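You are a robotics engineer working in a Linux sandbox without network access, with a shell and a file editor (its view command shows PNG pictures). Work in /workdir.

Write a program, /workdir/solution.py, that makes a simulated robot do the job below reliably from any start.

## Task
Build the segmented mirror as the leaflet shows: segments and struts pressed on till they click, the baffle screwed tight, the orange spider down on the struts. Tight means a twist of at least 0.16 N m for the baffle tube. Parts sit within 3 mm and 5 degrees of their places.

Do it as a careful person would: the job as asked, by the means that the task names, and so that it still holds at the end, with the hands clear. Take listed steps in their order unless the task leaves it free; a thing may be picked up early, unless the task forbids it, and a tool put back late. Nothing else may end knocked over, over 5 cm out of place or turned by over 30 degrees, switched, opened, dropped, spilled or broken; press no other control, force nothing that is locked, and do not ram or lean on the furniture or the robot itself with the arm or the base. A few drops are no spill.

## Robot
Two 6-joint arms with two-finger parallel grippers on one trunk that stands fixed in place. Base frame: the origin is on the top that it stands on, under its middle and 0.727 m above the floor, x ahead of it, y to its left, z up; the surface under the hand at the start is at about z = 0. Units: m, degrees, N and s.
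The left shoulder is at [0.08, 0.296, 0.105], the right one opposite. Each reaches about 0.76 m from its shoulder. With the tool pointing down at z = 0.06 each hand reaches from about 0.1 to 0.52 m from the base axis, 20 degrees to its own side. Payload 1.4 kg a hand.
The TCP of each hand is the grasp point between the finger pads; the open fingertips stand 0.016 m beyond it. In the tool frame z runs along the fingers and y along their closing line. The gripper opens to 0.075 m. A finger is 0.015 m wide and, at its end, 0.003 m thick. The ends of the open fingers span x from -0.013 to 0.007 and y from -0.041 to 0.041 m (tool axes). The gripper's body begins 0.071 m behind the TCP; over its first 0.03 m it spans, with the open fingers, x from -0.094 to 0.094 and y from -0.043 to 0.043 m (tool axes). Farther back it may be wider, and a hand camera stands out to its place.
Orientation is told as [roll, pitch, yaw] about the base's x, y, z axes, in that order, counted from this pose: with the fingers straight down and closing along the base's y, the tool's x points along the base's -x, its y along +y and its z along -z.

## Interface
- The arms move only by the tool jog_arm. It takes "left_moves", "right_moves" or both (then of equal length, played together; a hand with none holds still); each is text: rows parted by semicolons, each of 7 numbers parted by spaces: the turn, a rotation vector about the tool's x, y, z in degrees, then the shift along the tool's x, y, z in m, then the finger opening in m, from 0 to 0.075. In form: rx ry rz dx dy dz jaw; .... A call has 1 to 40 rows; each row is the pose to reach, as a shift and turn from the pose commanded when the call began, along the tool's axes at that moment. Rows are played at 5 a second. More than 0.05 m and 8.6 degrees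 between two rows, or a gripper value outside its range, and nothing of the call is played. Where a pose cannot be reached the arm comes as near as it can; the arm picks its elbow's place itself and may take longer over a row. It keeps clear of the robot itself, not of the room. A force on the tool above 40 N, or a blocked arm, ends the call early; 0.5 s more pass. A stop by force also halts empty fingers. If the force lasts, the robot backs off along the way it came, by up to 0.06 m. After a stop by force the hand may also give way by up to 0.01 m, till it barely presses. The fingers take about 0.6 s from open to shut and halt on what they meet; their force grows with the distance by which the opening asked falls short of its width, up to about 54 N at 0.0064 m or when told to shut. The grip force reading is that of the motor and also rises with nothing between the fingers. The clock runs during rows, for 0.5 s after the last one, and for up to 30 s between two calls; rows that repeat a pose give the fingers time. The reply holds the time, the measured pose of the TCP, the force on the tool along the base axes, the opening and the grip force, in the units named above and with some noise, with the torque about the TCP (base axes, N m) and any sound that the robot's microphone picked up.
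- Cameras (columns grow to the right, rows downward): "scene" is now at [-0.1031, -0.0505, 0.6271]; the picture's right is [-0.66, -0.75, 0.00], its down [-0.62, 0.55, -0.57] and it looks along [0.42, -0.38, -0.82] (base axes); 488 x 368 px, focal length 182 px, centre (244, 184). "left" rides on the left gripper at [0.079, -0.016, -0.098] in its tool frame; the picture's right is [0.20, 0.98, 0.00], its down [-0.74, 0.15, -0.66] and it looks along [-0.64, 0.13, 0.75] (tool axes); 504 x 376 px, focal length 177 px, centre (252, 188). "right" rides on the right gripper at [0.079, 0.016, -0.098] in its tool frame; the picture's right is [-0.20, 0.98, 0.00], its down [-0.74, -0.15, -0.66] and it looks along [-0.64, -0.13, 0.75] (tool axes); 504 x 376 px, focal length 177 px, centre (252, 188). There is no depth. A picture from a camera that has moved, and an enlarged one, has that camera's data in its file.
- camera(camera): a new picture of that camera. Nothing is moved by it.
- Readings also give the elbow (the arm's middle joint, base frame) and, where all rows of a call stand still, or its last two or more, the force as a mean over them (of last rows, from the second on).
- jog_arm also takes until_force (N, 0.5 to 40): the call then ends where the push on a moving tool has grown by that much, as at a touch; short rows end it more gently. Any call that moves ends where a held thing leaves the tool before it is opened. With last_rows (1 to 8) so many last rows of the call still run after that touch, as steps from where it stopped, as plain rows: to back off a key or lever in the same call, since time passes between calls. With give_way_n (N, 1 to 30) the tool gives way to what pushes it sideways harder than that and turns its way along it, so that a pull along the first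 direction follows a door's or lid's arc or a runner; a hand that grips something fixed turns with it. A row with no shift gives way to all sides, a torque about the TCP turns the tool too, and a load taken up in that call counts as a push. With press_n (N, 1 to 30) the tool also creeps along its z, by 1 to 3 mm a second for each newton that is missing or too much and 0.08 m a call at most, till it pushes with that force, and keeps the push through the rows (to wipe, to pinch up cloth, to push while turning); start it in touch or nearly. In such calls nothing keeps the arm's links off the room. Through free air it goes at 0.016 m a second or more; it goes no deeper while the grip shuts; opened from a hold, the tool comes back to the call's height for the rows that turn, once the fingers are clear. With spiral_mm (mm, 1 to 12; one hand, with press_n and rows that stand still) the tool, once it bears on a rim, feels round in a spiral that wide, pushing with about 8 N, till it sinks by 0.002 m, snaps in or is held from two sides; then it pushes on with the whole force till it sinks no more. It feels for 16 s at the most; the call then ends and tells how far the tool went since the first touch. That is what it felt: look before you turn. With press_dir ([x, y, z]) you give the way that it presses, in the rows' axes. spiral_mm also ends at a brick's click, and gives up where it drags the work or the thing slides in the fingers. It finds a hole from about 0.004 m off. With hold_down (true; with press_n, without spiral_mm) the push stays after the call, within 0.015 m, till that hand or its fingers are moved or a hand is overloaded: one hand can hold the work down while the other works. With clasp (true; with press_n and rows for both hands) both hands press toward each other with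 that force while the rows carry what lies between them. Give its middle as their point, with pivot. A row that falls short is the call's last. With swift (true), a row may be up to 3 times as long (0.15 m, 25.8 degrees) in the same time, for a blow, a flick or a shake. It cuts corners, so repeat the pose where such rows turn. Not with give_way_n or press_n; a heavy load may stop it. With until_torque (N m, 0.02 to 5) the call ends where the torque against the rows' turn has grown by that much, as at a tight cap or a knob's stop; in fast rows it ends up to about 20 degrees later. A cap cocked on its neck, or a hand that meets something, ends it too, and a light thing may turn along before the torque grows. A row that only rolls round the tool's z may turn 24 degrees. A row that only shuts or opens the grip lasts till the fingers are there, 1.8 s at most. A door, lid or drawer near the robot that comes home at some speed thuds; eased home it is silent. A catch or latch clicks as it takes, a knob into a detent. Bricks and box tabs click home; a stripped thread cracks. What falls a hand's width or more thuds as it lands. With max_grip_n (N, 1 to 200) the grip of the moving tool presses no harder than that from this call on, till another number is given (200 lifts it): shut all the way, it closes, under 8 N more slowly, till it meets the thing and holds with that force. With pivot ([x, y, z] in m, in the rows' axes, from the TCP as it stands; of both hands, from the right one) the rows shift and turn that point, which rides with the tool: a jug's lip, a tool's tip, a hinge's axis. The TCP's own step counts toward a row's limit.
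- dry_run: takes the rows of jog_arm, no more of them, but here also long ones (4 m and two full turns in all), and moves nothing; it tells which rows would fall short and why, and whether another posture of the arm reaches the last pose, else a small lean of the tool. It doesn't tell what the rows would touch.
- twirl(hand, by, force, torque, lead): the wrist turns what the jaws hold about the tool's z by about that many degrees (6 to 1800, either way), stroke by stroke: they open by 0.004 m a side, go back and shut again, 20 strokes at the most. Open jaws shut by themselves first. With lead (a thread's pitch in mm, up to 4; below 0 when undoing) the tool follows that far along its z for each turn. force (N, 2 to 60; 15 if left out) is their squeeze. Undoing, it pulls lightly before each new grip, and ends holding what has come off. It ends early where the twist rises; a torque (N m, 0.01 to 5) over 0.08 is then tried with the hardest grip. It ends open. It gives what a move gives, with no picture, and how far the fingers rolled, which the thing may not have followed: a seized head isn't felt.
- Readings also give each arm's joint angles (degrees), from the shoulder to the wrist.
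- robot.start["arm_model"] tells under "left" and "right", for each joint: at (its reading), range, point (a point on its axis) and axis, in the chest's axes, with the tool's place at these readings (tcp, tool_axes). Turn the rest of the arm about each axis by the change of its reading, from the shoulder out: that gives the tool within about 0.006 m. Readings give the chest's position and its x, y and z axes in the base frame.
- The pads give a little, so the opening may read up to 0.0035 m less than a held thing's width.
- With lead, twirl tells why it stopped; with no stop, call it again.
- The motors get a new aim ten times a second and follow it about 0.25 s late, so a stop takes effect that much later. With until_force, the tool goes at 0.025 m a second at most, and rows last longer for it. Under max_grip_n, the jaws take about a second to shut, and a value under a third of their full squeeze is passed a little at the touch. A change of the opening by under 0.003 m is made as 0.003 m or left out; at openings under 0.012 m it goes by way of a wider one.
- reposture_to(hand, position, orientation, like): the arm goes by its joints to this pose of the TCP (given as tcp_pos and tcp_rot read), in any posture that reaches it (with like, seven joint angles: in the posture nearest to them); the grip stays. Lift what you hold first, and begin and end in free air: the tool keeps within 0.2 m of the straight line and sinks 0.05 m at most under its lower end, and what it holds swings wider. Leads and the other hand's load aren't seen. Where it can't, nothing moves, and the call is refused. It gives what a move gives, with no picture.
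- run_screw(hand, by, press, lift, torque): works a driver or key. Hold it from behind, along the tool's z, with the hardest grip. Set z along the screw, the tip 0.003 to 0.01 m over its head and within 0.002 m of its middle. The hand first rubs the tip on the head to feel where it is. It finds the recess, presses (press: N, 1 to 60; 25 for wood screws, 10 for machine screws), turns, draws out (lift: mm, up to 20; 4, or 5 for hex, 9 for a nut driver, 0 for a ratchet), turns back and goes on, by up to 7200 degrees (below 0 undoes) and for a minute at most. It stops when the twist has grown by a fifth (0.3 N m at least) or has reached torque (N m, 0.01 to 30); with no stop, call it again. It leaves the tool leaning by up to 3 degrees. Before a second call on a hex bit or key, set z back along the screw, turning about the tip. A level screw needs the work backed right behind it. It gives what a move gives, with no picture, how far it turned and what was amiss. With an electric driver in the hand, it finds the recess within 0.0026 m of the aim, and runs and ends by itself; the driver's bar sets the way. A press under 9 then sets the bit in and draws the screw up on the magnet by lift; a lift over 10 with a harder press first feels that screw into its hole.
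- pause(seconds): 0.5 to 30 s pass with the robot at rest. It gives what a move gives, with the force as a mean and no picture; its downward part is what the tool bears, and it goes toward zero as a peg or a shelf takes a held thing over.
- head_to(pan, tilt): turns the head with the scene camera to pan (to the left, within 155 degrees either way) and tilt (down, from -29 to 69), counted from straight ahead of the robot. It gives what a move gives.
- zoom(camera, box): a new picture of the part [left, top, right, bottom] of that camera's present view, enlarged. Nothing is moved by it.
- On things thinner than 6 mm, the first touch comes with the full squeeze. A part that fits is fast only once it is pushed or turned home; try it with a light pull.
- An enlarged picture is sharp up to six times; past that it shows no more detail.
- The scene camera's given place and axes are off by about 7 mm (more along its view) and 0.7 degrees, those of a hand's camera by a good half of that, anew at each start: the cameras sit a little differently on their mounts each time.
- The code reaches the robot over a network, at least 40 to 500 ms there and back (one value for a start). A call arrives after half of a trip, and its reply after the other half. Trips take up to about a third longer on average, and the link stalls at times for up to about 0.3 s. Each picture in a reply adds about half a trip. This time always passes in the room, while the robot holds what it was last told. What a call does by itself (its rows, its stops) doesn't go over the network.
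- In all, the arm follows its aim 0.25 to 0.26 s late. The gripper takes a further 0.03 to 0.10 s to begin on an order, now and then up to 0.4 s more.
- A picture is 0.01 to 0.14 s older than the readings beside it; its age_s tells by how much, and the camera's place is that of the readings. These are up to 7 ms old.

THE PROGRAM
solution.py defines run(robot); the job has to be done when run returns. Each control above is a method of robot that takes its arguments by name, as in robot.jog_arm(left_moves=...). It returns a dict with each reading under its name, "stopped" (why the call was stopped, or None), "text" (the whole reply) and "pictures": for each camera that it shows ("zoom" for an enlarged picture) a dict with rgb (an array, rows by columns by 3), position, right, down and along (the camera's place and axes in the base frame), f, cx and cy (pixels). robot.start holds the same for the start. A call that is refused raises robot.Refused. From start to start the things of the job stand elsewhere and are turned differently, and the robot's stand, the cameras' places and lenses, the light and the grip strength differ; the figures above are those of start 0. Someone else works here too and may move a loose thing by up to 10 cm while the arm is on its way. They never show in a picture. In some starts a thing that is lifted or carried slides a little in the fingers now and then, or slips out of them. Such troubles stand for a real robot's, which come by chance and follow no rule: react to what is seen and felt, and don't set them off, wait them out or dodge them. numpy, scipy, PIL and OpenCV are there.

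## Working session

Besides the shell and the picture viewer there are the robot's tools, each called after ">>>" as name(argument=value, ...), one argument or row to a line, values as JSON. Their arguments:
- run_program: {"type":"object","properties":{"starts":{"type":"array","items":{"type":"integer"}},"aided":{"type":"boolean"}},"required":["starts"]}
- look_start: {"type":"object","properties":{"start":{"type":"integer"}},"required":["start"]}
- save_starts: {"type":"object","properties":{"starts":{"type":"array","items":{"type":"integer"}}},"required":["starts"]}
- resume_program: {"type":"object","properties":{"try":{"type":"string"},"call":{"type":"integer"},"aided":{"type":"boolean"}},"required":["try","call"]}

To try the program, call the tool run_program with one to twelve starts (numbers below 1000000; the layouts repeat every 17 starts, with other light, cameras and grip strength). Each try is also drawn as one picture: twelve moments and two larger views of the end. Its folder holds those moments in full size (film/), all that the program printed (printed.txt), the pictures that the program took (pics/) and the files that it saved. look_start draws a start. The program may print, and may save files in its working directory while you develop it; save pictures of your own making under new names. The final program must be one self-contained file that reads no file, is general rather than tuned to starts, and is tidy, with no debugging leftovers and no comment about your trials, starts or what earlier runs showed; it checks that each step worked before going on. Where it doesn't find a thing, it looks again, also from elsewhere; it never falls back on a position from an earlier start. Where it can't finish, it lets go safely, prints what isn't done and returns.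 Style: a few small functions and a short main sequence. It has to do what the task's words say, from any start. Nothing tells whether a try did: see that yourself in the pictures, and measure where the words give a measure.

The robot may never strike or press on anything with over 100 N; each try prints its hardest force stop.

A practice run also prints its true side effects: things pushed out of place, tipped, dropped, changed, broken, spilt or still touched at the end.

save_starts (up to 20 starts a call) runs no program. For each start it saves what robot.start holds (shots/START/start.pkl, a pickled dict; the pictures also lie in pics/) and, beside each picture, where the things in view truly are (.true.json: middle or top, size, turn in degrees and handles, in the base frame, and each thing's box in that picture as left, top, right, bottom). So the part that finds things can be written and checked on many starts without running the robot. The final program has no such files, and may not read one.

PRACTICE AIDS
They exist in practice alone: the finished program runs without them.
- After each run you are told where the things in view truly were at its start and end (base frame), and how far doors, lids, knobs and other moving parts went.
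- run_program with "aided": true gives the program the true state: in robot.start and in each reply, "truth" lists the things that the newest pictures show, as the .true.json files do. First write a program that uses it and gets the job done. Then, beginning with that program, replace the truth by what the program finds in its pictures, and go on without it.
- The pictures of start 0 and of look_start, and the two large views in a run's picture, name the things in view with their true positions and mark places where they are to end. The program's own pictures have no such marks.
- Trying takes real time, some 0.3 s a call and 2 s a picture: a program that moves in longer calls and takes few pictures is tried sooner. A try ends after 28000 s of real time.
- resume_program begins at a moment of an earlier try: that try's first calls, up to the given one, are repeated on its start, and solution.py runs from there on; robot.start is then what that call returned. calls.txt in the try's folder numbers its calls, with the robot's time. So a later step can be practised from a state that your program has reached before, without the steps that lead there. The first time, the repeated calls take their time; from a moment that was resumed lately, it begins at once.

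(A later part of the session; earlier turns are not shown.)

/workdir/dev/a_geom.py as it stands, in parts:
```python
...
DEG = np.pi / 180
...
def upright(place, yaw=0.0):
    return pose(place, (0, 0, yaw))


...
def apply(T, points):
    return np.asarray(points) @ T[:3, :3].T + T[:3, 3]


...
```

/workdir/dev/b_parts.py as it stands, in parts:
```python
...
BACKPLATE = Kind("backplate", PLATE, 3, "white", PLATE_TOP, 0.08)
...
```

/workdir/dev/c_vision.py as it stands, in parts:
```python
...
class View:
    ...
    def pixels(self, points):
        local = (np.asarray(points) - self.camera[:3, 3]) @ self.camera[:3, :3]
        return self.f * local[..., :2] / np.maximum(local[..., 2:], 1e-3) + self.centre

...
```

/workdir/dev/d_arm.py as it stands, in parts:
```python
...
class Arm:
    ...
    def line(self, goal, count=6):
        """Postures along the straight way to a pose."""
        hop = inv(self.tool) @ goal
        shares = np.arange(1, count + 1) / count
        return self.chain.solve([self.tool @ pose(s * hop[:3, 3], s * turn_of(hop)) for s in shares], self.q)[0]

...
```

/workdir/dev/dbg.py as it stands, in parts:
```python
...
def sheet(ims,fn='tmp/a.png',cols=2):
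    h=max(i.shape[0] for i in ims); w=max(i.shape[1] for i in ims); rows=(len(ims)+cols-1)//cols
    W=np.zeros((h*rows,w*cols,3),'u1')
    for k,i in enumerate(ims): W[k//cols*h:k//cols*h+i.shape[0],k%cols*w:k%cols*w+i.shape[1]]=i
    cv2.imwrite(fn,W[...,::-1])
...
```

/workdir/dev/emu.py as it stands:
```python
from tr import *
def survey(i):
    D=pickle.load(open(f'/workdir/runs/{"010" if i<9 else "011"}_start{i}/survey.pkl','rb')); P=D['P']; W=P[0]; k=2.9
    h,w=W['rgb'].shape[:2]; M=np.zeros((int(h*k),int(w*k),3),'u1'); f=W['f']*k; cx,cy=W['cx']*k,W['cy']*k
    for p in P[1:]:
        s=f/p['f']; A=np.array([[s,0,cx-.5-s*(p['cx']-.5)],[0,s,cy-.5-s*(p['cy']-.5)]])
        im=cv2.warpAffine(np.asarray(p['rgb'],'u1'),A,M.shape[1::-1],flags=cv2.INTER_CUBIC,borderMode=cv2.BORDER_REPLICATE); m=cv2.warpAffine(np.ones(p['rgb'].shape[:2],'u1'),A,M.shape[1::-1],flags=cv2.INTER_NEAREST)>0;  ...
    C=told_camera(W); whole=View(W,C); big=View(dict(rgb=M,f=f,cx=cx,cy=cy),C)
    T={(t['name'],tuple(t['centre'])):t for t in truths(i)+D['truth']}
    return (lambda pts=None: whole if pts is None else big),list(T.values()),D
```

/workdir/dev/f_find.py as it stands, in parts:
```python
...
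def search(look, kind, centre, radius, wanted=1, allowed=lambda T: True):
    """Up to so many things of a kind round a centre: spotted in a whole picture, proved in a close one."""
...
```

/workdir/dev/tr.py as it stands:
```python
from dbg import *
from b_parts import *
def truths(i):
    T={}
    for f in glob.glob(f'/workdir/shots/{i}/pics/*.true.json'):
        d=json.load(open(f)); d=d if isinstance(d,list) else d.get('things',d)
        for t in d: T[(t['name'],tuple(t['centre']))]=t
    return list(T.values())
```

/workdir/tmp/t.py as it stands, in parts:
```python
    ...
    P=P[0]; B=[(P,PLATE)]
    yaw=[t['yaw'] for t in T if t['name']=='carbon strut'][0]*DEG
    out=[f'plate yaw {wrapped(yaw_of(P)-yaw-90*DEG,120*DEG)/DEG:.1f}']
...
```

```bash
cd /workdir && python3 tmp/t.py 7 13 5 10 4 | cut -c1-110
```

```text
    backplate 0.82 [ 411.  -258.6   30.5] [-0.14 -0.27 44.55] 0.93 190
    leaflet 0.36 [ 610.1 -143.3    0.7] [ -0.26  -0.25 -45.81] 0.4 194
    strut rack 0.36 [ 548.6 -440.9    1.5] [ -0.07  -0.01 134.66] 0.62 81
    mirror segment 0.91 [ 64.9 -94.4   0.3] [ 0.01 -0.01 30.02] 0.59 26
    mirror segment 0.88 [ 368.3 -447.    -0.1] [-0.   -0.01 40.79] 0.69 18
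    mirror segment 0.82 [ 194.1 -194.1   -0.2] [ 0.   -0.01 23.68] 0.67 24
    mirror segment 0.74 [ 915.1 -229.     0. ] [-0.   -0.   51.48] 0.3 7
    mirror segment 0.69 [ 841.6 -141.7    0.4] [ 0.  -0.   7.2] 0.28 7
    mirror segment 0.6 [ 717.2 -331.6   -1. ] [-0.  -0.  12.6] 0.17 4
    mirror segment 0.54 [ 638.5 -253.4    0.3] [ 0.    0.   14.19] 0.27 7
    mirror segment 0.53 [ 716.5 -331.6   -1. ] [-0.   -0.   14.63] 0.25 6
    mirror segment 0.52 [ 678.9 -617.3    0.1] [ 0.   -0.   -2.47] 0.43 9
    baffle tube 0.99 [ 457.6 -474.8   -0.7] [ 0.   -0.02 -0.01] 1.0 26
    spider 0.43 [ 675.2 -603.1   -0. ] [ -0.07  -0.01 104.82] 0.72 58
7 plate yaw -0.4 leaf ['?'] carb [5] mirr [] baff [5] seco [31] 7.2
    backplate 0.81 [ 301.1 -307.4   32.1] [ -0.32   0.35 104.79] 0.82 193
    leaflet 0.32 [  82.4 -401.4    0. ] [ 0.14 -0.   88.4 ] 0.2 81
    strut rack 0.43 [ 162.8 -126.7    2.6] [ -0.1    0.13 134.98] 0.83 138
    mirror segment 0.88 [ 411.8 -144.9   -0. ] [-0.   -0.01 -8.7 ] 0.68 21
    mirror segment 0.87 [ 584.2 -285.4    0.2] [-0.02 -0.   45.16] 0.81 22
    mirror segment 0.79 [ 455.6 -329.3   -0. ] [-0.   -0.   15.59] 0.45 13
    mirror segment 0.77 [ 679.1 -450.1    0.4] [-0.02 -0.02 10.48] 0.8 20
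    mirror segment 0.46 [ 212.5 -444.    -0. ] [ 0.  -0.  49.8] 0.24 8
    mirror segment 0.43 [111.8 143.3   0.1] [ 0.   -0.   -1.65] 0.19 8
    mirror segment 0.4 [ 352.9 -454.1    0.2] [-0.   -0.   25.76] 0.3 9
    mirror segment 0.38 [ 288.4 -515.5   -0. ] [ 0.   -0.   56.06] 0.29 9
    mirror segment 0.28 [ 45.1 132.9  -0. ] [ 0.    0.   13.66] 0.24 11
    baffle tube 0.98 [ 250.  -130.2   -1.5] [-0.03 -0.05  0.03] 0.97 31
    spider 0.81 [118.3 129.5  -1.7] [-0.07  0.04 63.59] 0.89 135
13 plate yaw -0.2 leaf [217] carb [5] mirr [] baff [6] seco [23] 8.7
    backplate 0.76 [320.7 339.2  29.5] [ 0.09 -0.2  15.04] 0.81 226
    leaflet 0.31 [ 50.  151.3  -0. ] [ -0.03  -0.01 107.07] 0.05 26
    strut rack 0.27 [310.3 340.6   0.5] [  0.03   0.04 105.15] 0.16 35
    strut rack 0.26 [476.6 591.5   0.2] [-0.06 -0.   47.2 ] 0.13 22
    strut rack 0.24 [283.2 495.4  -0.3] [ 0.02 -0.03 19.06] 0.28 60
    strut rack 0.23 [-25.2 -17.8   0.7] [ 0.13 -0.   -0.17] 0.3 45
    mirror segment 0.94 [420.1 161.2   1. ] [-0.   -0.02 18.11] 0.97 37
    mirror segment 0.92 [253.3  45.    0.5] [ 0.   -0.01 33.85] 0.98 46
    mirror segment 0.92 [225.4 197.    0.5] [ 0.   -0.01 27.89] 0.96 44
    mirror segment 0.92 [ 97.9 161.3   0.8] [-0.    0.   40.66] 0.87 46
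    mirror segment 0.92 [293.4 -48.4   0.3] [-0.01 -0.01 44.05] 0.98 46
    mirror segment 0.91 [335.9 102.6   0.5] [-0.   -0.01 17.19] 0.9 38
    baffle tube 0.69 [288.8 369.4  -0.5] [-0.   -0.01  0.26] 0.35 14
    baffle tube 0.67 [345.2 359.1  -0. ] [-0.   -0.    0.09] 0.24 9
    baffle tube 0.6 [288.8 369.4  -0.5] [-0.   -0.01  0.26] 0.35 14
    baffle tube 0.54 [355.3 302.8  -0.2] [ 0.01 -0.    0.12] 0.32 12
    spider 0.91 [616.7 362.5   1.2] [-0.11 -0.06 68.28] 0.92 98
5 plate yaw 0.0 leaf [460] carb [] mirr [4, 4, 4, 5, 4, 4] baff [] seco [21] 8.3
    backplate 0.89 [ 376.  -217.9   43.1] [-0.22 -0.49 44.28] 0.99 248
    leaflet 0.33 [ 60.1 111.1   0.4] [-0.41  0.06 44.42] 0.1 74
    strut rack 0.45 [ 528.5 -410.6    0.6] [ -0.07  -0.11 133.76] 0.66 98
    mirror segment 0.94 [ 157.8 -193.4    0.6] [-0.    0.   38.34] 0.73 30
    mirror segment 0.94 [ 235.3 -287.3    1.5] [-0.01 -0.02 -3.6 ] 0.87 33
    mirror segment 0.94 [187.3   3.2   0.5] [-0.   -0.   28.13] 0.64 29
    mirror segment 0.93 [   0.1 -195.9    0.5] [-0.    0.01 15.88] 0.79 37
    mirror segment 0.93 [ 284.9 -375.4    1.2] [-0.02 -0.01 20.42] 0.86 30
    mirror segment 0.73 [ 923.  -248.5    0.3] [-0.   -0.01 49.12] 0.62 16
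    mirror segment 0.72 [ 858.  -152.4    0.2] [-0.01 -0.    3.76] 0.39 11
    mirror segment 0.71 [ 474.7 -561.7   -0.1] [ 0.   -0.   -4.52] 0.31 9
    mirror segment 0.59 [ 628.9 -257.1    0. ] [-0.    0.   14.96] 0.33 10
    baffle tube 0.79 [ 607.3 -460.7   -0.3] [ 0.   -0.    0.09] 0.52 16
    baffle tube 0.68 [ 537.6 -412.1    0.2] [ 0.02 -0.    0.02] 0.47 15
    baffle tube 0.65 [ 630.9 -475.7   -0.2] [-0.    0.   -0.04] 0.45 14
    baffle tube 0.56 [ 537.6 -412.1    0.2] [ 0.02 -0.    0.02] 0.47 15
    spider 0.78 [ 476.6 -549.7    1. ] [-0.02  0.03 96.32] 0.72 72
10 plate yaw -0.7 leaf [573] carb [19] mirr [6, 5, 9, 2, 7] baff [] seco [27] 8.5
    backplate 0.68 [ 394.4 -255.2   27.4] [  0.06  -0.04 163.45] 0.38 88
    backplate 0.22 [714.3  80.7  29.3] [ -0.03   0.03 133.55] 0.24 48
    backplate 0.19 [ 601.  -170.5   29.4] [ -0.07   0.02 128.89] 0.27 54
    backplate 0.18 [241.3 -93.2  27.9] [ 0.03  0.03 20.07] 0.09 28
4 no plate
```

View /workdir/tmp/a.png

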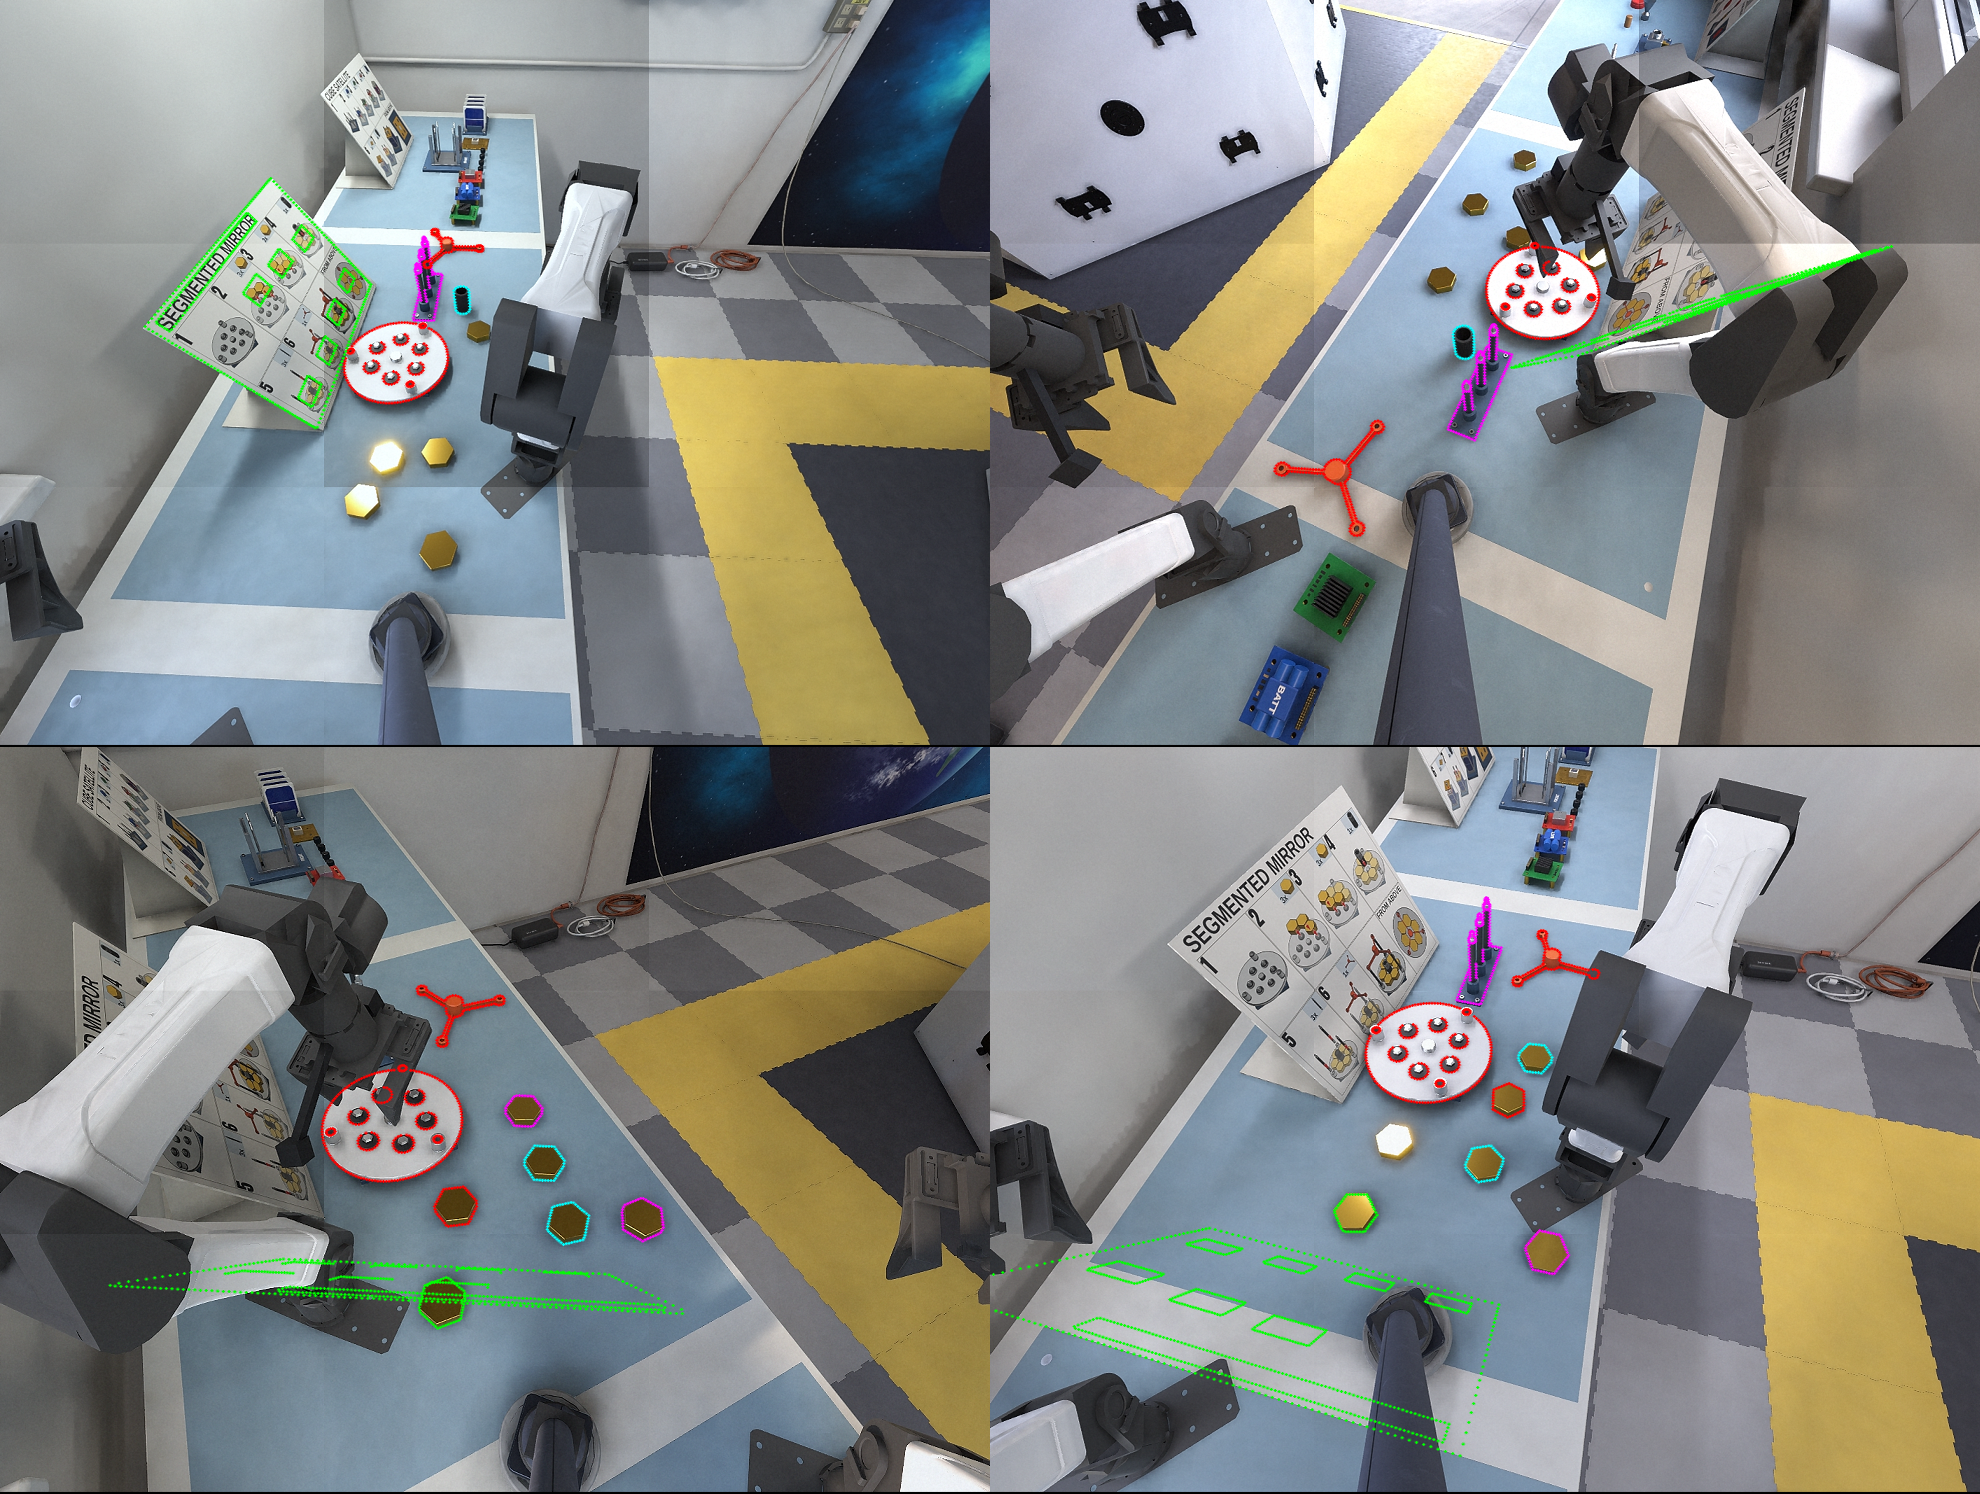

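```bash
cd /workdir && cat > tmp/t2.py <<'E'
import sys,time; sys.path.insert(0,'dev')
from emu import *
import f_find; from f_find import *; f_find.fmt=fmt; f_find.print=lambda *a:0
ims=[]
for i in (4,7,13,5,9,3):
    look,T,D=survey(i)
    st=np.array([t['centre'] for t in T if t['name']=='carbon strut']); yaw=[t['yaw'] for t in T if t['name']=='carbon strut'][0]*DEG
    P=search(look,BACKPLATE,(0.25,0),0.6); P=P[0] if P else upright((0.394,-0.255,0.029))
    B=upright(P[:3,3]*(1,1,0),yaw); v=look(1)
    x,y=np.meshgrid(np.arange(-0.65,0.65,0.002),np.arange(0.55,-0.45,-0.002)); px=v.pixels(apply(B,np.stack([x,y,0*x],-1))).astype('f4')
    im=cv2.remap(v.rgb.astype('u1'),px[...,0],px[...,1],cv2.INTER_LINEAR)
    for g in np.arange(-0.6,0.61,0.1):
        cv2.line(im,(int((g+.65)/.002),0),(int((g+.65)/.002),8),(255,0,0)); r=int((0.55-g)/.002); cv2.line(im,(0,r),(650,r),(255,0,0) if abs(g)>1e-6 else (0,255,0)); cv2.putText(im,f'{g:.1f}',(0,r),0,.4,(255,0,0))
    cv2.putText(im,str(i),(600,30),0,1,(255,0,0),2); ims.append(im)
sheet(ims,'tmp/a.png',3)
E
python3 tmp/t2.py
```

```text
(no output)
```

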